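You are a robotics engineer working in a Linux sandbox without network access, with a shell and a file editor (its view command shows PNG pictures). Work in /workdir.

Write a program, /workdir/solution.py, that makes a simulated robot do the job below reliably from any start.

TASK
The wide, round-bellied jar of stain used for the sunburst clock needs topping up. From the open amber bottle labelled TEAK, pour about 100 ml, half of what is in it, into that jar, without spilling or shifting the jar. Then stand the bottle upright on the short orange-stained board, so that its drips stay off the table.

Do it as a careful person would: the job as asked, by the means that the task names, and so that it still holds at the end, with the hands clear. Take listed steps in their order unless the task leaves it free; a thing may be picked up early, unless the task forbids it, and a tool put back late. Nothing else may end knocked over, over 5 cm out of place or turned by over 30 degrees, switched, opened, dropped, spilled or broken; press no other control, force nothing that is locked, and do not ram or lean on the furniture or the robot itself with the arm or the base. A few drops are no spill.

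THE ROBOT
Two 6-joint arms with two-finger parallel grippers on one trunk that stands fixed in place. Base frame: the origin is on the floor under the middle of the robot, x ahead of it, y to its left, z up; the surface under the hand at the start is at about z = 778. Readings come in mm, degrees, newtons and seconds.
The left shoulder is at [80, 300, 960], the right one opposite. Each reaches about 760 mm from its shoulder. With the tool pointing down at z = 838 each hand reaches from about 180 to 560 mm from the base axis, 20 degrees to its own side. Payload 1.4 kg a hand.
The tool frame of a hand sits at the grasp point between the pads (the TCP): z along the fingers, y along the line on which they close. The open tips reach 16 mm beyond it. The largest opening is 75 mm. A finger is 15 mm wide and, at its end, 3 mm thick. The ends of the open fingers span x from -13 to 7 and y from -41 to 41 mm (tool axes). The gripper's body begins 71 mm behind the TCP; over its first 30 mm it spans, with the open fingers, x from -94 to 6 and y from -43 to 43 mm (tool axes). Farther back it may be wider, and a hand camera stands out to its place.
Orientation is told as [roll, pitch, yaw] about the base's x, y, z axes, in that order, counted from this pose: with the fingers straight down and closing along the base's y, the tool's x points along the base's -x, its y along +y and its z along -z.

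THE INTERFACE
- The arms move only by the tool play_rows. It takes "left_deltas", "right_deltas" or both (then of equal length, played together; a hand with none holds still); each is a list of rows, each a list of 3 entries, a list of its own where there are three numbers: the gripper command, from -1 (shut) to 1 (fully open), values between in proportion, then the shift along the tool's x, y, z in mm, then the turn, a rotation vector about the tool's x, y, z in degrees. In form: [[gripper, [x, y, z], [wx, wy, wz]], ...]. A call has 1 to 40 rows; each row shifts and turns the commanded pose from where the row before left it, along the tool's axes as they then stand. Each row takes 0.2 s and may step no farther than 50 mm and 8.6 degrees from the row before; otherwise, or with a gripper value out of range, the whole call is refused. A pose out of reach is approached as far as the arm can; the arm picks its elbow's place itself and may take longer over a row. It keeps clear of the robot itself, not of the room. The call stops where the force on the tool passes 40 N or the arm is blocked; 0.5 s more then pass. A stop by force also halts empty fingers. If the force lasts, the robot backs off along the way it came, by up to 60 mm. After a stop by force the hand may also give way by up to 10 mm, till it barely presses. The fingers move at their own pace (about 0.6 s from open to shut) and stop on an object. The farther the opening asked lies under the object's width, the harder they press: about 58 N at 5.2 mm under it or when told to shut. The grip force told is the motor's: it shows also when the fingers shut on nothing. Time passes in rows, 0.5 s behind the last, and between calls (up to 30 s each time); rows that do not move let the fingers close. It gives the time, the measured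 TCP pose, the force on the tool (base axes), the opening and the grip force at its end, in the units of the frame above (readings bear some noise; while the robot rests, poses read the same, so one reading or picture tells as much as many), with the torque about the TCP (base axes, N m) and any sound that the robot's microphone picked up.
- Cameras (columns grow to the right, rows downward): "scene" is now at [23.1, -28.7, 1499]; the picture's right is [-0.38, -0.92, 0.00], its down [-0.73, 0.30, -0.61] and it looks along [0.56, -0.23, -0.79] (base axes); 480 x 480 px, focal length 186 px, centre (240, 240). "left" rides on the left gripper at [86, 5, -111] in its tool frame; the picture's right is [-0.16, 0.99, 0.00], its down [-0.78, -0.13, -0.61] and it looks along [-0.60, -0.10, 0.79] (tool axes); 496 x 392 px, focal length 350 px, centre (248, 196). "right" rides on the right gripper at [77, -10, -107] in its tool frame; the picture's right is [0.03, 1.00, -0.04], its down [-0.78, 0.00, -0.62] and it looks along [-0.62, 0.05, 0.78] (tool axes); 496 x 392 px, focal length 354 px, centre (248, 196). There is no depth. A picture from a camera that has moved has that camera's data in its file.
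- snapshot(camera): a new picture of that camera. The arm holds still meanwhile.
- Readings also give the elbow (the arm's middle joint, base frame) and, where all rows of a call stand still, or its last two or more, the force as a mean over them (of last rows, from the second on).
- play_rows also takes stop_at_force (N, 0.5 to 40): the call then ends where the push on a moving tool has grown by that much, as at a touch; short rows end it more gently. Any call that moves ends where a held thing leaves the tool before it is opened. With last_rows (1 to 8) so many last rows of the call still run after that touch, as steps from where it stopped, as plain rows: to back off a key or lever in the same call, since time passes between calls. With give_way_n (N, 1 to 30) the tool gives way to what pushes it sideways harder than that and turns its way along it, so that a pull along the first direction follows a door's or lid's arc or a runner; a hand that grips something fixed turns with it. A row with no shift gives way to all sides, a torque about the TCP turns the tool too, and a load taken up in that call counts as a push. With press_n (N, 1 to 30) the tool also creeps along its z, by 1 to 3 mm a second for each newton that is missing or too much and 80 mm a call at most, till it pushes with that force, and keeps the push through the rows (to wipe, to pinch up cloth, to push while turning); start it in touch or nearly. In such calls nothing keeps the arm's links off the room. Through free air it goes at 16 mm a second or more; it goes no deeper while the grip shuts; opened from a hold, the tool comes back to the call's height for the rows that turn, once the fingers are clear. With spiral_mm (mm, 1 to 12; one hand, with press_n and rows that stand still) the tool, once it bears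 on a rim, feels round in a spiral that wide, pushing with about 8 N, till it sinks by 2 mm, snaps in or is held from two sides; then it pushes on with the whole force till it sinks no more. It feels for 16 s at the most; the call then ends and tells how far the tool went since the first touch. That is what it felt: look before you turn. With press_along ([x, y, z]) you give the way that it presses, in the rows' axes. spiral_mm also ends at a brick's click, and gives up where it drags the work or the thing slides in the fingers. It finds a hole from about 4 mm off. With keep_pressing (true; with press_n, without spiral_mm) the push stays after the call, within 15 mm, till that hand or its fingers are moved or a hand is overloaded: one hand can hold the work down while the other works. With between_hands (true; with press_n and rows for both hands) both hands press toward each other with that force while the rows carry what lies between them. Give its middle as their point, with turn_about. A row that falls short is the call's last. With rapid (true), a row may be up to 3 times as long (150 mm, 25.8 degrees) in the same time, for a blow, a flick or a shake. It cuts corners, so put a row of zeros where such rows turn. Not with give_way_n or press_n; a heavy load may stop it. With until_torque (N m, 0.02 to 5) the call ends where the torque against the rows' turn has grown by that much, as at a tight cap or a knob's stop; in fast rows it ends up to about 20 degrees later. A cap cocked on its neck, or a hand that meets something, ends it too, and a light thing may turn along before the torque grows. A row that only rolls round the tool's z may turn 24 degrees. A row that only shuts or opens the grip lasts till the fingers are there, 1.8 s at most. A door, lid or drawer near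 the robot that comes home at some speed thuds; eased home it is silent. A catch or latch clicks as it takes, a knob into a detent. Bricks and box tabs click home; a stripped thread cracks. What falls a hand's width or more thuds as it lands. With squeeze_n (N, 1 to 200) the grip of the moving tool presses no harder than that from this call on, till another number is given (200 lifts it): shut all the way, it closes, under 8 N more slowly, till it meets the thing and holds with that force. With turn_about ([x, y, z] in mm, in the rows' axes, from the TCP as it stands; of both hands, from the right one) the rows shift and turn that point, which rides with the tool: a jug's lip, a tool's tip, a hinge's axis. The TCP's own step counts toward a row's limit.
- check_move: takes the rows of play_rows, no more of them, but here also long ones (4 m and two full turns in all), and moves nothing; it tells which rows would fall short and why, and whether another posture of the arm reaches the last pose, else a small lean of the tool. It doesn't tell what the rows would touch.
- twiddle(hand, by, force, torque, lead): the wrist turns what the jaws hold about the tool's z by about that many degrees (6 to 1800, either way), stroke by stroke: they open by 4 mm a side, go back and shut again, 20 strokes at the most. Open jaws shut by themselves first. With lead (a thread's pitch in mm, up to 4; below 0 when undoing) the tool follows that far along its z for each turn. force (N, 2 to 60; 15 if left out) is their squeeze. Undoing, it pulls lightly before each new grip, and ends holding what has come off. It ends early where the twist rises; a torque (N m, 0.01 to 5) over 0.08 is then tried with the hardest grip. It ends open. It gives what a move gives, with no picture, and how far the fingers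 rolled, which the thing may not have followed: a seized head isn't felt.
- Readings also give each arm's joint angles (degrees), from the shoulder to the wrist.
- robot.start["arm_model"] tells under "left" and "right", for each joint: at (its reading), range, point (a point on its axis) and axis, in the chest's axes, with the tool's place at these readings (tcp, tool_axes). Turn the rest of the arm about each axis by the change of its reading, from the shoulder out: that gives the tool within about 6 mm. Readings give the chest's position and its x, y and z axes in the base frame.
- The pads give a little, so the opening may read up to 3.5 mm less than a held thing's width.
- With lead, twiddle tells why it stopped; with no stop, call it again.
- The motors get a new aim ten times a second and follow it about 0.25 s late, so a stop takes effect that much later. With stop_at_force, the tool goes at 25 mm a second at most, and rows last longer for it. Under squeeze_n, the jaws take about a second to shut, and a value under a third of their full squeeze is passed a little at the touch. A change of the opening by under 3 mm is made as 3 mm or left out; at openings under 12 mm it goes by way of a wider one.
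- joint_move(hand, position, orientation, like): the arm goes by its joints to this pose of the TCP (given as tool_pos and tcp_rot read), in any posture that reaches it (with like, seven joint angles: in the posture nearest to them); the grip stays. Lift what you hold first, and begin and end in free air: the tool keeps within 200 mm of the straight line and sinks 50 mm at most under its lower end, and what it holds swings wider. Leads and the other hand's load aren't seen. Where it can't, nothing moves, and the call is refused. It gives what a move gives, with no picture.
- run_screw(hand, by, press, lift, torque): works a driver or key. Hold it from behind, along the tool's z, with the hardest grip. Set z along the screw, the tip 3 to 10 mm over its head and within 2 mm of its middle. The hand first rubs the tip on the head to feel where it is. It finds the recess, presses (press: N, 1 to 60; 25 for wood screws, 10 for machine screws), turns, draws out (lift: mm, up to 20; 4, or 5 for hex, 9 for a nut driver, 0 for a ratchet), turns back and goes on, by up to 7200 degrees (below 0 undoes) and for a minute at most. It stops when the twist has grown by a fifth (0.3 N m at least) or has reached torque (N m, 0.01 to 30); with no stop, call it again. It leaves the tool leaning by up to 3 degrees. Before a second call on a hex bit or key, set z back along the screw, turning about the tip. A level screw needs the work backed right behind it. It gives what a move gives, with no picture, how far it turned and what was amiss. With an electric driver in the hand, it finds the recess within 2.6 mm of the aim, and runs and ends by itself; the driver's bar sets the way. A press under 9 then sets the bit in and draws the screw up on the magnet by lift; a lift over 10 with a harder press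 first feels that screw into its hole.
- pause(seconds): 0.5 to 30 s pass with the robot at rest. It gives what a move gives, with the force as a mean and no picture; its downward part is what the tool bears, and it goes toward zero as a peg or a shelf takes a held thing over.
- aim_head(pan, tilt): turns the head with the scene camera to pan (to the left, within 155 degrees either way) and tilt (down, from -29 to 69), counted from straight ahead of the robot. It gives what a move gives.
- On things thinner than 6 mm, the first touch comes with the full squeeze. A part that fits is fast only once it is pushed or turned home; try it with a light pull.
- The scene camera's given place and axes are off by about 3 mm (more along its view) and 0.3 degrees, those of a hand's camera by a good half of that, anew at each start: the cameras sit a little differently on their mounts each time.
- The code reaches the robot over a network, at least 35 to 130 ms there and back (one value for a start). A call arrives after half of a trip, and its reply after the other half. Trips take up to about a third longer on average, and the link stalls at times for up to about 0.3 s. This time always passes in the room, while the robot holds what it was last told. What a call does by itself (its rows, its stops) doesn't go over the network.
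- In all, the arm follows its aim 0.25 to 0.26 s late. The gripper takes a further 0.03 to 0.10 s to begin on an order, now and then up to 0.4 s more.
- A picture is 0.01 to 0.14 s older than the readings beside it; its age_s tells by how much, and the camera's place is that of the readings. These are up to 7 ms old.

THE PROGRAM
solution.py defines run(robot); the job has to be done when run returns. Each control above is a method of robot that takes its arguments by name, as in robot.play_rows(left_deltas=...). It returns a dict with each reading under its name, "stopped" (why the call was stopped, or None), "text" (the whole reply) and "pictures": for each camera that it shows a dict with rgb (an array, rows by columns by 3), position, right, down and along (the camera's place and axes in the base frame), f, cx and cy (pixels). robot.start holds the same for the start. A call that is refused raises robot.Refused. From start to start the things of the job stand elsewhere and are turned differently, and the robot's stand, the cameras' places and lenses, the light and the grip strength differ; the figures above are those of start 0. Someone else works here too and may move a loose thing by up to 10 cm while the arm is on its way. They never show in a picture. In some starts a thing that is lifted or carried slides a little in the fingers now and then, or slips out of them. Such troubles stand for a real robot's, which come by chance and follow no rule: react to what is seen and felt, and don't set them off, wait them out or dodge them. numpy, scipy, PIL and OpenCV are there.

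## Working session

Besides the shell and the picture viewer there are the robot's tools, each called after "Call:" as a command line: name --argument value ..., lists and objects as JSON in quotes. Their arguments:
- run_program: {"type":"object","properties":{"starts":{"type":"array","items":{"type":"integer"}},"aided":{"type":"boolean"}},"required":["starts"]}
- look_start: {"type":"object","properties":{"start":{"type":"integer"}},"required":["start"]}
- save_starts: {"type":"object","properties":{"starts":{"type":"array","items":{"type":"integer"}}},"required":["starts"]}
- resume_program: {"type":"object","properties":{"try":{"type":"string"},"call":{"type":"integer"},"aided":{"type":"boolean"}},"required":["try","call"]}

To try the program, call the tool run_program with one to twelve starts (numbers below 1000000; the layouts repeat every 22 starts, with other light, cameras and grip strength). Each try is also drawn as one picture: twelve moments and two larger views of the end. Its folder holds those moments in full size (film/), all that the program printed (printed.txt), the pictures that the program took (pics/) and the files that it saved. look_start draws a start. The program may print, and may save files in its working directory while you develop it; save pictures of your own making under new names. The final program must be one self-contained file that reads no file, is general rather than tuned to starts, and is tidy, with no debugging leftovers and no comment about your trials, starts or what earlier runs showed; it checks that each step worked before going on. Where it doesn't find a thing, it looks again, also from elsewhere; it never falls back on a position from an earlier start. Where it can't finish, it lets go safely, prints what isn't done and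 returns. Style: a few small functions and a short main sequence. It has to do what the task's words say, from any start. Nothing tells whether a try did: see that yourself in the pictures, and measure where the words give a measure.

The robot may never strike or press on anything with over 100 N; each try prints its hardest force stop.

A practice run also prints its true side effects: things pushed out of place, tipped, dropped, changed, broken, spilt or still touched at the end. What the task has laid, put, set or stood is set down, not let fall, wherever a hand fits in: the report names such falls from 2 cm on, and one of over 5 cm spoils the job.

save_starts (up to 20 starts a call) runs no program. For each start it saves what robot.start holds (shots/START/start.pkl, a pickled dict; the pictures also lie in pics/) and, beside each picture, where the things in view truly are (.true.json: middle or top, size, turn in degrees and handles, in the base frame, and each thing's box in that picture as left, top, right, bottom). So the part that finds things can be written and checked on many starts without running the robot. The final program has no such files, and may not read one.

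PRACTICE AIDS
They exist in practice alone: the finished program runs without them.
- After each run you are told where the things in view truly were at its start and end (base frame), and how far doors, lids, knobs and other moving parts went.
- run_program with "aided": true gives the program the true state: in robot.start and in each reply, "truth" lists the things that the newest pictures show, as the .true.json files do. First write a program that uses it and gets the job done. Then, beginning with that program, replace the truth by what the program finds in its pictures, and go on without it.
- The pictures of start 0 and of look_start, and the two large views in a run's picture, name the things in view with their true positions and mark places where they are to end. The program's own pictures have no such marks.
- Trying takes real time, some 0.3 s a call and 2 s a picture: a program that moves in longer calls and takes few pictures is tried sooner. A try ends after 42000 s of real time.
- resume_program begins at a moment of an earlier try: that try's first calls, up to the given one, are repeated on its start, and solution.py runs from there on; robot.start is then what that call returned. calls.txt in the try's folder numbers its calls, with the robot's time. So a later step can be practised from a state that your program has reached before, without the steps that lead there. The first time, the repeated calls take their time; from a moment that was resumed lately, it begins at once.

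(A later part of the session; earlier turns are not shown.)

View /workdir/v/m1.png

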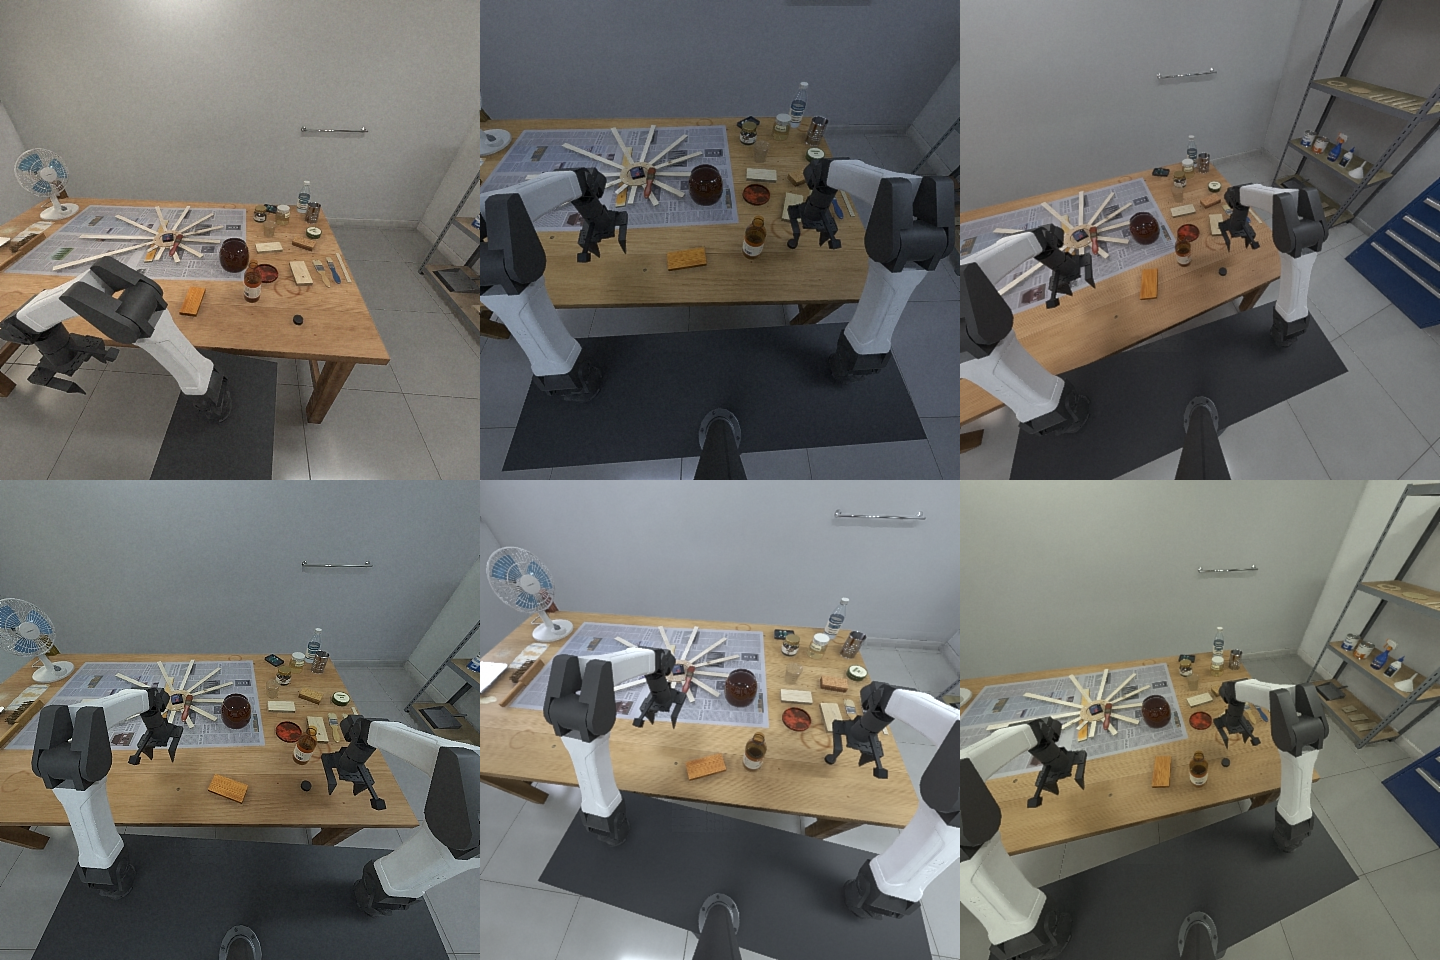

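View /workdir/v/m2.png

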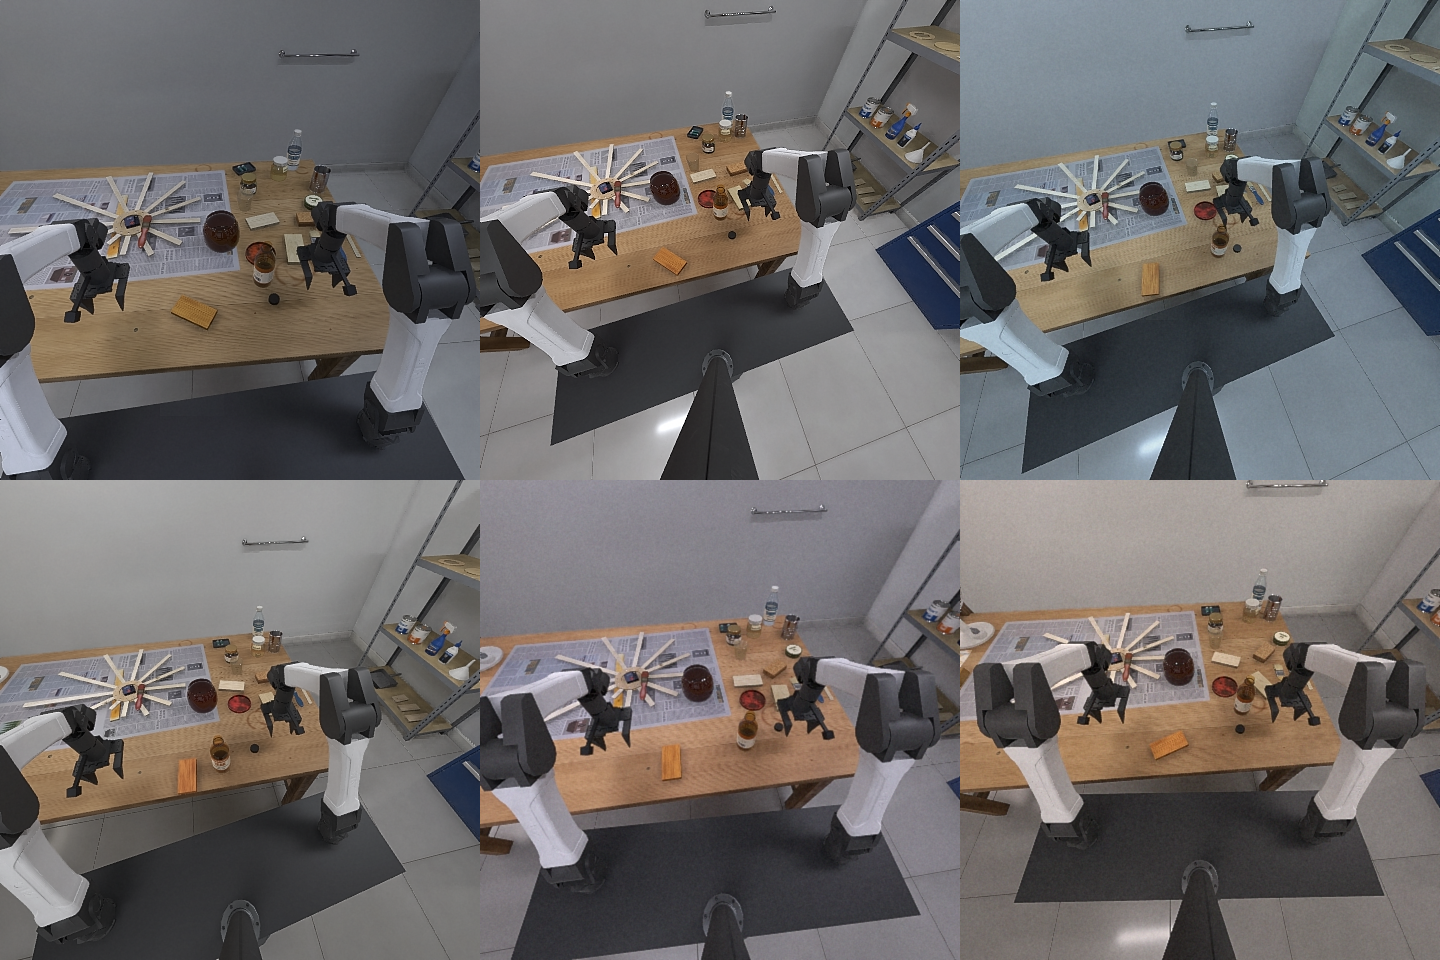

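View /workdir/v/m3.png

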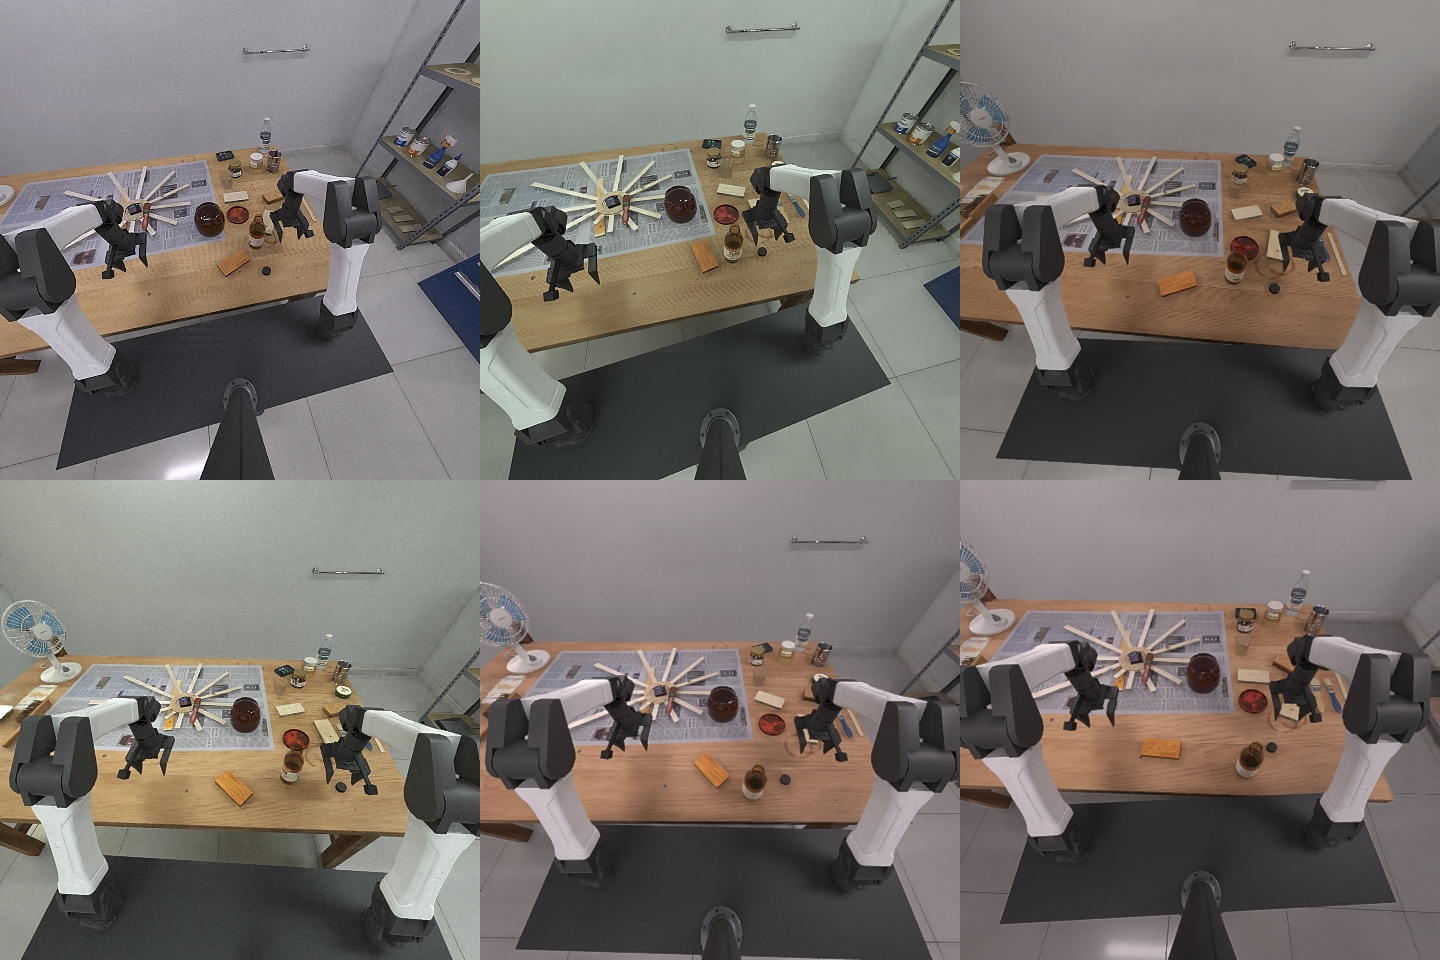

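```bash
cd /workdir && python3 - <<'E'
import pickle, numpy as np
from scipy.spatial.transform import Rotation as Rot
np.set_printoptions(precision=2,suppress=True,linewidth=200)
def fk(m,q):
    R=np.eye(3);p=np.zeros(3);pts=[];axs=[]
    for a,pt,q0,qq in zip(m['axis'],m['point'],m['at'],q):
        a=np.array(a);pt=np.array(pt)
        pts.append(R@pt+p);axs.append(R@a)
        if not a.any(): continue
        Rj=Rot.from_rotvec(a/np.linalg.norm(a)*np.radians(qq-q0)).as_matrix()
        p=p+R@(pt-Rj@pt);R=R@Rj
    return R@np.array(m['tool_axes']).T,R@np.array(m['tcp'])+p,np.array(pts),np.array(axs)
for s in [0,1,5,9]:
    d=pickle.load(open(f'shots/{s}/start.pkl','rb'))
    for h in ['left','right']:
        R,p,pts,axs=fk(d['arm_model'][h],[0,0,0,90,0,90,0])
        print(s,h,p,pts[[0,1,3,4,5,6]].ravel())
        if s==0: print(R,axs)
for s in range(28):
    d=pickle.load(open(f'shots/{s}/start.pkl','rb'))
    o=[]
    for h in ['left','right']:
        R=Rot.from_euler('xyz',d[h+'_tcp_rot'],degrees=True).as_matrix()@np.diag([-1,1,-1])
        c=d['pictures'][h]
        o+=[R.T@(c['position']-d[h+'_tool_pos']),R.T@c['along'],c['f']]
    print(s,*o)
E
```

```text
0 left [565.3  300.07 279.99] [ 60.   300.   -40.9   80.   299.98   0.    79.99 299.94 263.95 325.04 300.02 324.01 399.01 299.98 363.54 434.34 300.05 324.04]
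[[ 0. -0.  1.]
 [ 0.  1.  0.]
 [-1.  0.  0.]] [[ 0.  0. -1.]
 [-0.  1.  0.]
 [ 0.  0.  0.]
 [-0.  1.  0.]
 [-0.  1. -0.]
 [-0. -0.  1.]
 [-1. -0. -0.]]
0 right [ 565.23 -300.03  279.99] [  60.   -300.    -40.9    80.   -299.99    0.     80.   -299.94  263.95  324.98 -300.03  323.97  398.95 -300.02  363.54  434.29 -300.05  323.97]
[[ 0.  0.  1.]
 [-0.  1. -0.]
 [-1. -0. -0.]] [[ 0.  0.  1.]
 [ 0.  1.  0.]
 [ 0.  0.  0.]
 [ 0.  1.  0.]
 [ 0.  1.  0.]
 [-0.  0. -1.]
 [ 1. -0. -0.]]
1 left [565.28 299.97 279.96] [ 60.   300.   -40.9   80.   299.97   0.    80.06 299.96 263.99 325.03 299.94 323.93 398.96 299.97 363.43 434.33 299.94 323.94]
1 right [ 565.36 -300.03  279.99] [  60.   -300.    -40.9    80.   -300.01    0.     80.05 -299.99  263.99  324.97 -300.03  324.02  398.98 -300.06  363.53  434.28 -300.04  324.03]
5 left [565.3  300.   279.92] [ 60.   300.   -40.9   80.04 300.     0.    79.97 299.97 263.99 325.   299.99 323.91 398.97 300.03 363.49 434.3  299.97 323.96]
5 right [ 565.26 -300.04  280.13] [  60.   -300.    -40.9    80.   -299.99    0.     80.   -300.01  263.99  324.94 -299.97  324.01  398.94 -300.04  363.6   434.24 -299.95  324.09]
9 left [565.3  300.08 279.9 ] [ 60.   300.   -40.9   80.   300.     0.    80.01 299.99 263.99 325.01 300.02 323.93 399.01 300.02 363.44 434.31 299.98 323.95]
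9 right [ 565.21 -299.99  279.92] [  60.   -300.    -40.9    80.   -299.99    0.     79.99 -299.99  263.95  324.98 -299.99  323.92  398.93 -299.96  363.48  434.29 -299.98  323.97]
0 [  87.53    4.87 -111.52] [-0.6  -0.1   0.79] 350.0 [  77.97   -9.37 -107.59] [-0.62  0.05  0.78] 354.3
1 [  86.77    8.21 -111.01] [-0.56 -0.04  0.83] 375.7 [  86.11   -2.92 -109.74] [-0.67  0.06  0.74] 363.3
2 [  81.8     6.88 -106.54] [-0.6  -0.09  0.79] 403.2 [  83.57   -4.25 -112.51] [-0.59  0.09  0.8 ] 381.4
3 [  89.76    4.7  -111.97] [-0.67 -0.01  0.74] 362.1 [  82.34   -8.48 -110.33] [-0.66  0.02  0.75] 357.9
4 [  81.95    8.26 -112.35] [-0.62 -0.12  0.77] 355.1 [  78.52  -12.19 -112.33] [-0.62  0.09  0.78] 351.5
5 [  82.25    4.95 -110.35] [-0.56 -0.11  0.82] 332.3 [  83.99  -11.72 -108.07] [-0.66  0.11  0.74] 334.1
6 [  84.8     9.38 -111.62] [-0.62 -0.05  0.78] 391.8 [  77.63   -3.8  -107.  ] [-0.64  0.03  0.76] 343.4
7 [  83.4     2.05 -112.59] [-0.6  -0.04  0.8 ] 363.0 [  76.52   -7.68 -107.97] [-0.63  0.09  0.77] 344.2
8 [  83.94   13.09 -108.16] [-0.59 -0.02  0.81] 372.0 [  80.02  -11.36 -107.88] [-0.62  0.07  0.78] 395.0
9 [  87.85    5.41 -111.12] [-0.65 -0.08  0.75] 412.5 [  83.92  -10.56 -110.77] [-0.65  0.04  0.76] 380.9
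10 [  86.52    1.93 -109.51] [-0.63 -0.01  0.78] 377.2 [  84.55  -12.63 -110.39] [-0.62 -0.01  0.79] 400.9
11 [  79.98    6.41 -109.33] [-0.67 -0.05  0.74] 394.0 [  85.71  -10.47 -109.98] [-0.57  0.09  0.82] 360.7
12 [  84.95    5.75 -107.24] [-0.6  -0.08  0.8 ] 402.4 [  87.29   -7.6  -112.36] [-0.61  0.11  0.78] 403.7
13 [  81.46    3.38 -109.17] [-0.57 -0.04  0.82] 356.6 [  81.69   -4.9  -112.62] [-0.65  0.1   0.75] 346.9
14 [  79.25   12.01 -108.72] [-0.62 -0.02  0.79] 359.8 [  84.68  -10.27 -109.61] [-0.62 -0.01  0.79] 332.5
15 [  84.62    6.69 -112.59] [-0.65 -0.12  0.75] 360.0 [  80.46   -4.4  -108.53] [-0.6   0.03  0.8 ] 398.6
16 [  81.02   10.52 -112.16] [-0.68  0.    0.73] 351.1 [  84.13   -4.3  -110.34] [-0.66  0.06  0.74] 396.1
17 [  82.01   13.27 -109.16] [-0.59 -0.11  0.8 ] 345.8 [  86.36   -5.67 -111.59] [-0.64 -0.    0.76] 394.7
18 [  88.03   10.01 -112.1 ] [-0.6  -0.08  0.8 ] 352.1 [  82.12   -8.16 -108.58] [-0.54  0.04  0.84] 383.6
19 [  86.83    1.84 -108.57] [-0.6  -0.04  0.8 ] 361.6 [  77.6    -3.74 -107.82] [-0.63  0.05  0.77] 410.3
20 [  87.52    3.28 -110.84] [-0.61 -0.03  0.79] 340.3 [  77.41   -6.17 -109.82] [-0.64  0.07  0.77] 358.4
21 [  82.21   10.31 -107.54] [-0.53 -0.07  0.84] 387.0 [  85.08   -8.32 -111.  ] [-0.64  0.08  0.76] 377.0
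22 [  81.59    9.27 -111.7 ] [-0.6  -0.02  0.8 ] 365.2 [  84.89   -2.71 -110.43] [-0.59  0.01  0.8 ] 390.4
23 [  87.84   10.85 -112.88] [-0.57 -0.03  0.82] 399.4 [  79.93   -5.43 -109.75] [-0.57  0.12  0.81] 379.4
24 [  83.      7.82 -108.35] [-0.56 -0.06  0.82] 340.0 [  81.64   -3.61 -109.69] [-0.61  0.09  0.79] 386.8
25 [  82.65   11.64 -109.57] [-0.61 -0.07  0.79] 344.9 [  78.23   -1.71 -108.39] [-0.67  0.09  0.74] 408.6
26 [  81.76    5.2  -111.07] [-0.6  -0.11  0.79] 376.1 [  79.32  -10.56 -108.75] [-0.55  0.1   0.83] 374.7
27 [  85.25    9.17 -111.6 ] [-0.6  -0.09  0.79] 363.7 [  83.49  -10.53 -109.61] [-0.6   0.12  0.79] 337.2
```

```bash
mkdir -p /workdir/dev && cd /workdir/dev && cat > kin.py <<'E'
import numpy as np
from scipy.spatial.transform import Rotation as Rot
UP=np.array([0,0,1.])
SIDE={'left':1,'right':-1}
def rot(axis,deg):
    return Rot.from_rotvec(np.asarray(axis,float)*np.radians(np.asarray(deg,float))[...,None]).as_matrix()
def ik(hand,R,p):
    """joint angles (own convention) and margin in degrees"""
    w=p-R@np.array([44.,0,166.3])-np.array([60.,300*SIDE[hand],960.])
    az=np.arctan2(w[...,1],w[...,0])
    e=np.stack([np.cos(az),np.sin(az),0*az],-1); n=np.stack([-np.sin(az),np.cos(az),0*az],-1)
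    z=R[...,2]
    yaw=np.arcsin(np.clip((z*n).sum(-1),-1,1))
    pit=np.arctan2(-z[...,2],(z*e).sum(-1))
    x0=-(e*np.sin(pit)[...,None]+UP*np.cos(pit)[...,None])
    roll=np.arctan2(-(x0*R[...,1]).sum(-1),(x0*R[...,0]).sum(-1))
    r=np.hypot(w[...,0],w[...,1])-74*np.cos(pit)-20; h=w[...,2]+74*np.sin(pit)
    a,b=264.,np.hypot(245,60); d=np.hypot(r,h)
    bend=np.arccos(np.clip((d*d-a*a-b*b)/(2*a*b),-1,1))
    q2=np.arctan2(r,h)-np.arctan2(b*np.sin(bend),a+b*np.cos(bend))
    q4=bend+np.arctan2(60,245)
    q5=pit-q2-q4+np.pi/2
    q=np.degrees(np.stack([az,q2,q4,q5,yaw,roll],-1))
    lo=np.array([-148,-88,30,-88,-88,-118]);hi=np.array([148,118,175,88,88,118])
    return q,np.minimum(q-lo,hi-q).min(-1)
def side_R(az,pitch):
    """tool pointing along azimuth az, pitched down by pitch"""
    base=np.array([[0,0,1.],[0,1,0],[-1,0,0]])
    return rot(UP,az)@rot([0,1,0],pitch)@base
E
cat > feas.py <<'E'
from kin import *
import json,pickle
def truth(s):
    T={}
    for c in ['left','right','scene']:
        for t in json.load(open(f'../shots/{s}/pics/000_{c}.true.json'))['things']: T[t['name']]=t
    return T
if __name__=='__main__':
  for pitch in [15,25]:
    print('pitch',pitch)
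    for s in range(22):
        T=truth(s);B=np.array(T['teak stain bottle']['centre']);J=np.array(T['round stain jar']['centre']);S=np.array(T['stained sample board']['centre'])
        z0=B[2]-94;H=90
        o=f'{s:2d}'
        for h in ['left','right']:
            az=np.arange(-180,180,5.)
            R=side_R(az,pitch)
            for P,dz,back in [(B,0,70),(S,16,70)]:
                p=np.array([P[0],P[1],z0+H+dz])
                m=np.minimum(ik(h,R,p)[1],ik(h,R,p-back*R[...,2])[1])
                ok=az[m>5]
                o+=f' | {h[0]} {m.max():4.0f} '+(f'{ok.min():4.0f}..{ok.max():4.0f} n{len(ok):2d}' if len(ok) else '     none     ')
            # pour
            for sg in [1,-1]:
                Rp=rot(np.stack([np.cos(np.radians(az)),np.sin(np.radians(az)),0*az],-1),sg*95+0*az)
                lip=np.array([J[0],J[1],z0+122+50])
                p=lip-Rp@np.array([0,0,188-H])
                m=ik(h,Rp@R,p)[1]
                o+=f' P{m.max():4.0f}'
        print(o)
E
python3 feas.py
```

```text
pitch 15
 0 | l   32 -125..   5 n27 | l   23 -100..  20 n22 P  24 P  24 | r   13   -5..  90 n 8 | r   33  -20.. 115 n28 P  24 P  24
 1 | l   39 -135..   0 n28 | l   18  -85..  25 n13 P  24 P  24 | r   -0      none      | r   41  -10.. 120 n27 P  25 P  25
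 2 | l   44 -115..  20 n28 | l   31 -105..  25 n27 P  24 P  24 | r   27  -35..  90 n26 | r   31  -25.. 105 n27 P  24 P  24
 3 | l   21    5.. 120 n16 | l   13  135.. 150 n 4 P  25 P  26 | r  -16      none      | r  -16      none      P -16 P -16
 4 | l   32 -130..   0 n27 | l   29 -110..  20 n27 P  24 P  24 | r    8   85..  85 n 1 | r   29  -20.. 105 n26 P  24 P  24
 5 | l   36  -40..  95 n28 | l   22    5.. 125 n20 P  25 P  25 | r  -16      none      | r  -16      none      P -16 P -16
 6 | l  -16      none      | l  -16      none      P -16 P -16 | r   26 -155.. -30 n26 | r   24 -120..   0 n24 P  26 P  26
 7 | l   45 -115..  15 n27 | l   26  -95..  30 n26 P  23 P  23 | r   25  -40..  85 n24 | r   43  -20.. 115 n28 P  23 P  23
 8 | l   45 -110..  20 n27 | l   25  -95..  30 n24 P  24 P  24 | r   31  -35..  95 n27 | r   40  -20.. 115 n28 P  24 P  24
 9 | l   50 -100..   0 n21 | l   19 -100..  15 n16 P  24 P  24 | r   29  -50..  75 n26 | r   32  -15.. 120 n28 P  23 P  23
10 | l   30 -110..  20 n27 | l   13  -80..  15 n 8 P  25 P  25 | r   27  -20.. 105 n26 | r   40  -10.. 125 n28 P  23 P  23
11 | l   39 -125..  10 n28 | l   33 -105..  25 n27 P  23 P  23 | r   15  -20..  85 n11 | r   33  -25.. 105 n27 P  24 P  24
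12 | l   51 -105..  10 n24 | l   26  -95..  30 n26 P  23 P  23 | r   33  -50..  85 n28 | r   41  -20.. 115 n28 P  24 P  24
13 | l   49  -95..   5 n21 | l   19  -95..  20 n15 P  24 P  24 | r   34  -55..  80 n28 | r   38  -15.. 120 n28 P  18 P  18
14 | l   47 -125..   0 n26 | l   17  -95..  15 n12 P  24 P  24 | r   13  -30..  60 n 6 | r   32  -10.. 120 n27 P  24 P  24
15 | l   36 -115..  20 n28 | l   22  -95..  25 n20 P   2 P   2 | r   24  -25.. 100 n22 | r   38  -15.. 115 n27 P  23 P  23
16 | l   44 -115..  15 n27 | l   19  -85..  30 n14 P  24 P  24 | r   23  -35..  85 n20 | r   44  -10.. 120 n27 P  23 P  23
17 | l   50 -100..   5 n22 | l   19  -90..  20 n13 P  24 P  24 | r   33  -50..  80 n27 | r   39  -10.. 120 n27 P  15 P  15
18 | l   52 -110..  10 n25 | l   38 -115..  20 n28 P  25 P  25 | r   27  -45..  80 n26 | r   25  -25..  95 n25 P  25 P  25
19 | l   49 -115..  10 n26 | l   45 -110..  20 n27 P  23 P  23 | r   22  -40..  75 n16 | r   31  -35..  95 n27 P  24 P  24
20 | l   43 -115..  15 n27 | l   22  -90..  25 n16 P  25 P  25 | r   23  -30..  90 n20 | r   39  -15.. 120 n28 P  24 P  24
21 | l   48 -110..  10 n25 | l   28 -100..  25 n26 P  23 P  23 | r   27  -45..  80 n26 | r   36  -20.. 110 n27 P  18 P  18
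pitch 25
 0 | l   40 -130..  10 n29 | l   33 -110..  30 n29 P  25 P  25 | r   23  -15.. 100 n16 | r   42  -20.. 120 n29 P  25 P  25
 1 | l   46 -135..   5 n29 | l   27  -95..  30 n26 P  24 P  24 | r   13  -10..  80 n 6 | r   48  -15.. 125 n29 P  26 P  26
 2 | l   55 -115..  20 n28 | l   40 -110..  30 n29 P  24 P  24 | r   36  -45..  95 n29 | r   41  -30.. 110 n29 P  25 P  25
 3 | l   31   -5.. 130 n28 | l   23   45.. 160 n24 P  27 P  27 | r  -16      none      | r  -16      none      P -16 P -16
 4 | l   40 -135..   5 n29 | l   37 -115..  30 n30 P  25 P  25 | r   19  -10..  95 n10 | r   37  -30.. 115 n30 P  24 P  24
 5 | l   45  -45..  95 n29 | l   31    0.. 135 n28 P  26 P  26 | r  -16      none      | r  -16      none      P -16 P -16
 6 | l  -16      none      | l  -16      none      P -16 P -16 | r   35 -165.. -25 n29 | r   34 -130..  10 n29 P  27 P  27
 7 | l   60 -110..  15 n26 | l   35 -100..  40 n29 P  22 P  22 | r   34  -45..  95 n29 | r   51  -20.. 115 n28 P  13 P  13
 8 | l   56 -110..  20 n27 | l   34 -100..  35 n28 P  25 P  25 | r   40  -45.. 100 n30 | r   49  -20.. 115 n28 P  24 P  24
 9 | l   42  -95.. -10 n18 | l   30 -105..  25 n27 P  25 P  25 | r   37  -60..  80 n29 | r   42  -15.. 125 n29 P  23 P  23
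10 | l   38 -120..  25 n30 | l   23  -90..  25 n18 P  25 P  25 | r   35  -30.. 110 n29 | r   48  -10.. 130 n29 P  22 P  22
11 | l   48 -125..  10 n28 | l   41 -110..  30 n29 P  17 P  17 | r   25  -30..  95 n22 | r   42  -30.. 110 n29 P  24 P  24
12 | l   55 -100..   5 n22 | l   35 -100..  40 n29 P  18 P  18 | r   41  -55..  90 n30 | r   50  -20.. 115 n28 P  24 P  24
13 | l   42  -90..  -5 n18 | l   30 -100..  30 n27 P  24 P  23 | r   41  -55..  85 n29 | r   44  -15.. 125 n29 P   1 P   1
14 | l   63 -120..   0 n25 | l   26 -105..  20 n24 P  24 P  24 | r   23  -40..  70 n14 | r   41  -15.. 125 n29 P  24 P  24
15 | l   44 -120..  25 n30 | l   32 -105..  35 n29 P -16 P -16 | r   33  -35.. 105 n29 | r   46  -20.. 120 n29 P  23 P  23
16 | l   56 -115..  15 n27 | l   28  -90..  40 n27 P  24 P  24 | r   32  -45..  95 n29 | r   54  -10.. 120 n27 P  12 P  12
17 | l   46  -95..   0 n20 | l   27  -95..  30 n26 P  24 P  25 | r   40  -55..  85 n29 | r   47  -15.. 125 n29 P  -8 P  -8
18 | l   58 -105..   5 n23 | l   45 -115..  20 n28 P  27 P  27 | r   36  -55..  85 n29 | r   34  -35.. 105 n29 P  27 P  27
19 | l   63 -110..   5 n24 | l   55 -110..  20 n27 P  15 P  15 | r   30  -50..  85 n28 | r   40  -40.. 100 n29 P  24 P  24
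20 | l   51 -115..  20 n28 | l   31 -100..  35 n28 P  26 P  26 | r   32  -40.. 100 n29 | r   48  -15.. 120 n28 P  24 P  24
21 | l   63 -105..  10 n24 | l   36 -110..  35 n30 P   9 P   9 | r   36  -50..  90 n29 | r   45  -25.. 115 n29 P   1 P   1
```

```bash
cd /workdir/dev && cat > base0.py <<'E'
import pickle
class Log:
    def __init__(s,robot): s._r=robot; s.start=robot.start; s.Refused=robot.Refused; s.items=[('start',{},s._strip(robot.start))]
    def _strip(s,r):
        d=dict(r); d['pictures']={k:{a:b for a,b in v.items()} for k,v in r.get('pictures',{}).items()}; return d
    def __getattr__(s,n):
        f=getattr(s._r,n)
        def g(**k):
            r=f(**k); s.items.append((n,k,s._strip(r))); return r
        return g
    def save(s): pickle.dump(s.items,open('log.pkl','wb'))
def pose(r,h):
    return Rot.from_euler('xyz',r[h+'_tcp_rot'],degrees=True).as_matrix()@np.diag([-1.,1,-1]),np.array(r[h+'_tool_pos'],float)
class Arm:
    def __init__(s,robot,h): s.robot=robot;s.h=h;s.R,s.p=pose(robot.start,h);s.g=1.;s.last=robot.start
    def play(s,poses,**k):
        for i in range(0,len(poses),40):
            rows=[]
            for R,p in poses[i:i+40]:
                rows.append([s.g,(s.R.T@(p-s.p)).tolist(),Rot.from_matrix(s.R.T@R).as_rotvec(degrees=True).tolist()]); s.R,s.p=R,p
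            s.last=s.robot.play_rows(**{s.h+'_deltas':rows},**k)
            R,p=pose(s.last,s.h)
            print(f"t {s.last['t']:.1f}",s.h,'cmd',s.p.round(1),'err',(p-s.p).round(1),Rot.from_matrix(R@s.R.T).as_rotvec(degrees=True).round(1),'F',s.last[s.h+'_ft_force'],'w',s.last[s.h+'_width'],s.last['stopped'],list(s.last['pictures']))
        return s.last
    def line(s,R,p,mm=25,deg=7):
        p=np.array(p,float);w=Rot.from_matrix(R@s.R.T).as_rotvec()
        n=int(max(1,np.ceil(np.linalg.norm(p-s.p)/mm),np.ceil(np.degrees(np.linalg.norm(w))/deg)))
        return [(Rot.from_rotvec(w*i/n).as_matrix()@s.R,s.p+(p-s.p)*i/n) for i in range(1,n+1)]
    def go(s,R,p,mm=25,deg=7,**k): return s.play(s.line(R,p,mm,deg),**k)
def thing(r,n):
    t=r.get('truth')
    if isinstance(t,dict): t=t.get('things',t)
    for x in t or []:
        if x['name']==n: return x
def run(robot):
    L=Log(robot)
    try: main(L)
    finally: L.save()
E
cat > e1.py <<'E'
def main(robot):
    print(robot.start['truth'][:3] if isinstance(robot.start['truth'],list) else robot.start['truth'])
    a=Arm(robot,'right')
    B=np.array([435,-110,779.]);J=np.array([653,-11,779.])
    r=a.go(a.R,a.p+[0,0,130]); print(r['text']); print([k for k in r])
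    a.go(a.R,a.p); a.go(a.R,a.p); a.go(a.R,a.p)
    az=27
    R=side_R(az,45); u=side_R(az,0)[:,2]
    a.go(R,B+[0,0,230]-130*u); r=robot.snapshot(camera='right'); print(r['text']); print([k for k in r])
    a.go(R,B+[0,0,120]-130*u); robot.snapshot(camera='right')
    a.go(R,B+[0,0,60]-130*u); robot.snapshot(camera='right'); robot.snapshot(camera='scene')
    R=side_R(az,22)
    a.go(R,B+[0,0,130]-100*u); robot.snapshot(camera='right')
    a.go(R,B+[0,0,120]-60*u); robot.snapshot(camera='right'); robot.snapshot(camera='scene')
    l=Arm(robot,'left')
    l.go(l.R,l.p+[0,0,130])
    R=side_R(-60,55); 
    l.go(R,J+[0,0,190]-200*side_R(-60,0)[:,2]); robot.snapshot(camera='left')
    R=side_R(-60,45); 
    l.go(R,J+[0,0,90]-200*side_R(-60,0)[:,2]); robot.snapshot(camera='left')
    R=side_R(-90,45); 
    l.go(R,[380,180,850]); r=robot.snapshot(camera='left'); print(r.get('truth')[:2])
    print(robot.check_move(left_deltas=[[1,[0,0,900],[0,0,0]]])['text'])
E
cat kin.py base0.py e1.py > ../solution.py
```

```text
(no output)
```

Call:
run_program --starts '[2]' --aided true

```text
start 2: the program ran to its end; ended at 23 s after 24 calls; force stops 0; side effects: none; picture: runs/003_start2/film.png
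truly, at the start (base frame, mm): teak stain bottle middle [435.0, -110.0, 873.0], turned 85.0 degrees; round stain jar middle [653.0, -11.0, 841.0], turned -97.0 degrees; stained sample board middle [398.0, 2.0, 787.0], turned 6.0 degrees; lid middle [340.0, -229.0, 787.0], turned -61.0 degrees; pencilled offcut middle [541.0, -356.0, 788.0], turned -8.0 degrees; red jar lid middle [568.0, -202.0, 786.0], turned -137.0 degrees; wide wax brush middle [530.0, -447.0, 784.0], turned 0.0 degrees; blue stain brush middle [548.0, -526.0, 784.0], turned -5.0 degrees; pine trial board middle [708.0, -257.0, 787.0], turned -92.0 degrees; stirring stick middle [567.0, -581.0, 781.0], turned -7.0 degrees; red stain brush middle [739.0, 219.0, 807.0], turned -7.0 degrees; sanding block middle [733.0, -442.0, 794.0], turned -95.0 degrees; mixing cup middle [813.0, -287.0, 815.0], turned -152.0 degrees; stained batten middle [829.0, 335.0, 784.0], turned -97.0 degrees
truly, at the end (base frame, mm): teak stain bottle middle [435.0, -110.0, 873.0], turned 85.0 degrees; round stain jar middle [653.0, -11.0, 841.0], turned -97.0 degrees; stained sample board middle [398.0, 2.0, 787.0], turned 6.0 degrees; lid middle [340.0, -229.0, 787.0], turned -61.0 degrees; red jar lid middle [568.0, -202.0, 786.0], turned -137.0 degrees; pencilled offcut middle [541.0, -356.0, 788.0], turned -8.0 degrees; wide wax brush middle [530.0, -447.0, 784.0], turned 0.0 degrees; pine trial board middle [708.0, -257.0, 787.0], turned -92.0 degrees; red stain brush middle [739.0, 219.0, 807.0], turned -7.0 degrees; blue stain brush middle [548.0, -526.0, 784.0], turned -5.0 degrees
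.4, -0.3]
right_elbow: [189.9, -298.9, 1199.9]
right joints allow a turn about the tool's z of: [0.0, 0.0]
chest position: [-0.1, -0.0, 960.0]
chest axes: [[1.0, 0.0, 0.0], [0.0, 1.0, 0.0], [0.0, 0.0, 1.0]]
head pan, tilt: [-17.3, 54.7]
['stopped', 'text', 't', 'left_tool_pos', 'left_tcp_rot', 'left_ft_force', 'left_ft_torque', 'left_width', 'left_grip_force', 'left_joint angles', 'left_elbow', 'right_tool_pos', 'right_tcp_rot', 'right_ft_force', 'right_ft_torque', 'right_width', 'right_grip_force', 'right_joint angles', 'right_elbow', "right joints allow a turn about the tool's z of", 'chest position', 'chest axes', 'head pan, tilt', 'truth', 'pictures']
t 2.7 right cmd [ 399.3 -299.1 1014.4] err [ 3.9  0.3 -2.7] [ 0.  -1.9 -0. ] F [-3.0, 0.2, -2.6] w 75.0 None []
t 3.5 right cmd [ 399.3 -299.1 1014.4] err [ 4.   0.3 -2.7] [ 0.  -1.9 -0. ] F [-3.1, -0.1, -3.9] w 75.0 None []
t 4.4 right cmd [ 399.3 -299.1 1014.4] err [ 4.   0.3 -2.7] [ 0.  -1.9 -0. ] F [-3.6, -0.9, -2.2] w 75.0 None []
t 6.7 right cmd [ 319.2 -169.  1009. ] err [ 0.1 -0.7  0.3] [0.2 0.5 0. ] F [2.7, 1.0, 2.9] w 75.0 None []
taken
['stopped', 'text', 'taken', 'truth', 'pictures']
t 8.5 right cmd [ 319.2 -169.   899. ] err [1.  1.1 2.8] [ 0.5 -0.1 -0. ] F [0.3, 0.1, 2.6] w 75.0 None []
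t 10.0 right cmd [ 319.2 -169.   839. ] err [0.5 1.5 2.4] [ 0.5 -0.1  0.1] F [-0.6, -0.3, 4.5] w 75.0 None []
t 11.9 right cmd [ 345.9 -155.4  909. ] err [ 0.1 -0.4 -1.2] [-0.4  0.4 -0.1] F [4.7, 1.4, -1.7] w 75.0 None []
t 13.1 right cmd [ 381.5 -137.2  899. ] err [-1.5 -2.5 -1.1] [-0.4  0.3 -0.2] F [-5.2, -1.8, 1.5] w 75.0 None []
t 15.5 left cmd [ 397.7  299.7 1015.4] err [-0.5 -0.4 -4.5] [ 0.1 -0.5 -0.1] F [2.4, 0.2, 1.1] w 75.0 None []
t 18.2 left cmd [553.  162.2 969. ] err [ 0.2  2.5 -1.3] [ 0.2 -0.5  0.6] F [6.7, -0.2, 2.9] w 75.0 None []
t 19.9 left cmd [553.  162.2 869. ] err [ 2.5 -0.5 -3.1] [ 0.5 -0.5 -0.3] F [5.3, -0.5, 0.8] w 75.0 None []
t 22.2 left cmd [380. 180. 850.] err [ 1.8  0.5 -8. ] [ 0.6 -0.1  0. ] F [5.3, -0.9, -1.8] w 75.0 None []
[{'name': 'teak stain bottle', 'centre': [435.0, -110.0, 873.0], 'size': [66.0, 66.0, 188.0], 'yaw': 85.0, 'tilt': 0, 'foot_top_z': [779.0, 967.0]}, {'name': 'round stain jar', 'centre': [653.0, -11.0, 841.0], 'size': [138.0, 138.0, 122.0], 'yaw': -97.0, 'tilt': 0, 'foot_top_z': [779.0, 902.0]}]
left hand would fall short: row 1 (row 1: the arm would meet the robot's body; short by 395.0 mm and 0.0 degrees; no clear posture reaches the last pose from here)
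```

```bash
cd /workdir && ls -R runs/003_start2 | tr '\n' ' '; cut -c1-150 runs/003_start2/calls.txt | head; head -c 1500 runs/003_start2/printed.txt; cat > mont.py <<'E'
import sys,glob
from PIL import Image, ImageDraw
def mont(files,out,cols=3,scale=1.0,crop=None):
    ims=[Image.open(f).convert('RGB') if isinstance(f,str) else Image.fromarray(f) for f in files]
    if crop: ims=[i.crop(crop) for i in ims]
    if scale!=1: ims=[i.resize((int(i.width*scale),int(i.height*scale)),Image.BICUBIC) for i in ims]
    w=max(i.width for i in ims);h=max(i.height for i in ims)
    W=Image.new('RGB',(w*min(cols,len(ims)),h*((len(ims)+cols-1)//cols)))
    for k,i in enumerate(ims):
        if isinstance(files[k],str): ImageDraw.Draw(i).text((3,3),files[k].split('/')[-1][:-4],fill=(0,255,0))
        W.paste(i,((k%cols)*w,(k//cols)*h))
    W.save(out)
if __name__=='__main__':
    mont(sys.argv[4:],sys.argv[1],int(sys.argv[2]),float(sys.argv[3]))
E
python3 mont.py v/a.png 3 1 $(ls runs/003_start2/pics/*{right,left}.png | grep -v 000_)
```

```text
runs/003_start2: calls.txt film film.png log.pkl pics printed.txt solution.py  runs/003_start2/film: 00_0s.png 01_0s.png 02_7s.png 03_7s.png 04_10s.png 05_10s.png 06_13s.png 07_13s.png 08_18s.png 09_18s.png 10_23s.png 11_23s.png  runs/003_start2/pics: 000_left.json 000_left.png 000_right.json 000_right.png 000_scene.json 000_scene.png 007_right.json 007_right.png 009_right.json 009_right.png 011_right.json 011_right.png 012_scene.json 012_scene.png 014_right.json 014_right.png 016_right.json 016_right.png 017_scene.json 017_scene.png 020_left.json 020_left.png 023_left.json 023_left.png 025_left.json 025_left.png 1 1.8 s play_rows
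2 2.7 s play_rows
3 3.5 s play_rows
4 4.4 s play_rows
5 6.7 s play_rows
6 6.8 s snapshot
7 8.5 s play_rows
8 8.6 s snapshot
9 10.0 s play_rows
10 10.2 s snapshot
[{'name': 'teak stain bottle', 'centre': [435.0, -110.0, 873.0], 'size': [66.0, 66.0, 188.0], 'yaw': 85.0, 'tilt': 0, 'foot_top_z': [779.0, 967.0]}, {'name': 'round stain jar', 'centre': [653.0, -11.0, 841.0], 'size': [138.0, 138.0, 122.0], 'yaw': -97.0, 'tilt': 0, 'foot_top_z': [779.0, 902.0]}, {'name': 'stained sample board', 'centre': [398.0, 2.0, 787.0], 'size': [130.0, 65.0, 16.0], 'yaw': 6.0, 'tilt': 0, 'foot_top_z': [779.0, 795.0]}]
t 1.8 right cmd [ 399.3 -299.1 1014.4] err [ 3.9  0.2 -2.7] [ 0.  -1.9 -0. ] F [-3.8, 0.4, -2.9] w 75.0 None []
t: 1.8
left_tool_pos: [397.7, 299.5, 885.4]
left_tcp_rot: [0.5, -0.2, -0.7]
left_ft_force: [-0.2, -0.3, 0.0]
left_ft_torque: [-0.02, 0.01, 0.0]
left_width: 75.0
left_grip_force: 0.1
left_joint angles: [0.4, 26.7, 0.0, 93.2, 59.9, 90.5, -0.3]
left_elbow: [199.1, 299.1, 1195.8]
right_tool_pos: [403.2, -298.9, 1011.7]
right_tcp_rot: [-0.4, -2.4, 0.7]
right_ft_force: [-3.8, 0.4, -2.9]
right_ft_torque: [0.0, -0.23, 0.01]
right_width: 75.0
right_grip_force: 0.1
right_joint angles: [0.5, 24.7, 0.0, 66.7, 86.1, 90.4, -0.3]
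right_elbow: [189.9, -298.9, 1199.9]
right joints allow a turn about the tool's z of: [0.0, 0.0]
chest position: [-0.1, -0.0, 960.0]
chest axes: [[1.0, 0.0, 0.0], [0.0, 1.0, 0.0], [0.0, 0.0, 1.0]]
head pan, tilt: [-17.3, 54.7]
['stopped', 'text', 't', 'left_tool_pos', 'left_tcp_rot', 'left_ft_force', 'left_ft_torque', 'left_width', 'left_grip_force', 'left_joint angles', 'left_elbow', 'right_tool_pos', 'right_tcp_rot', 
```

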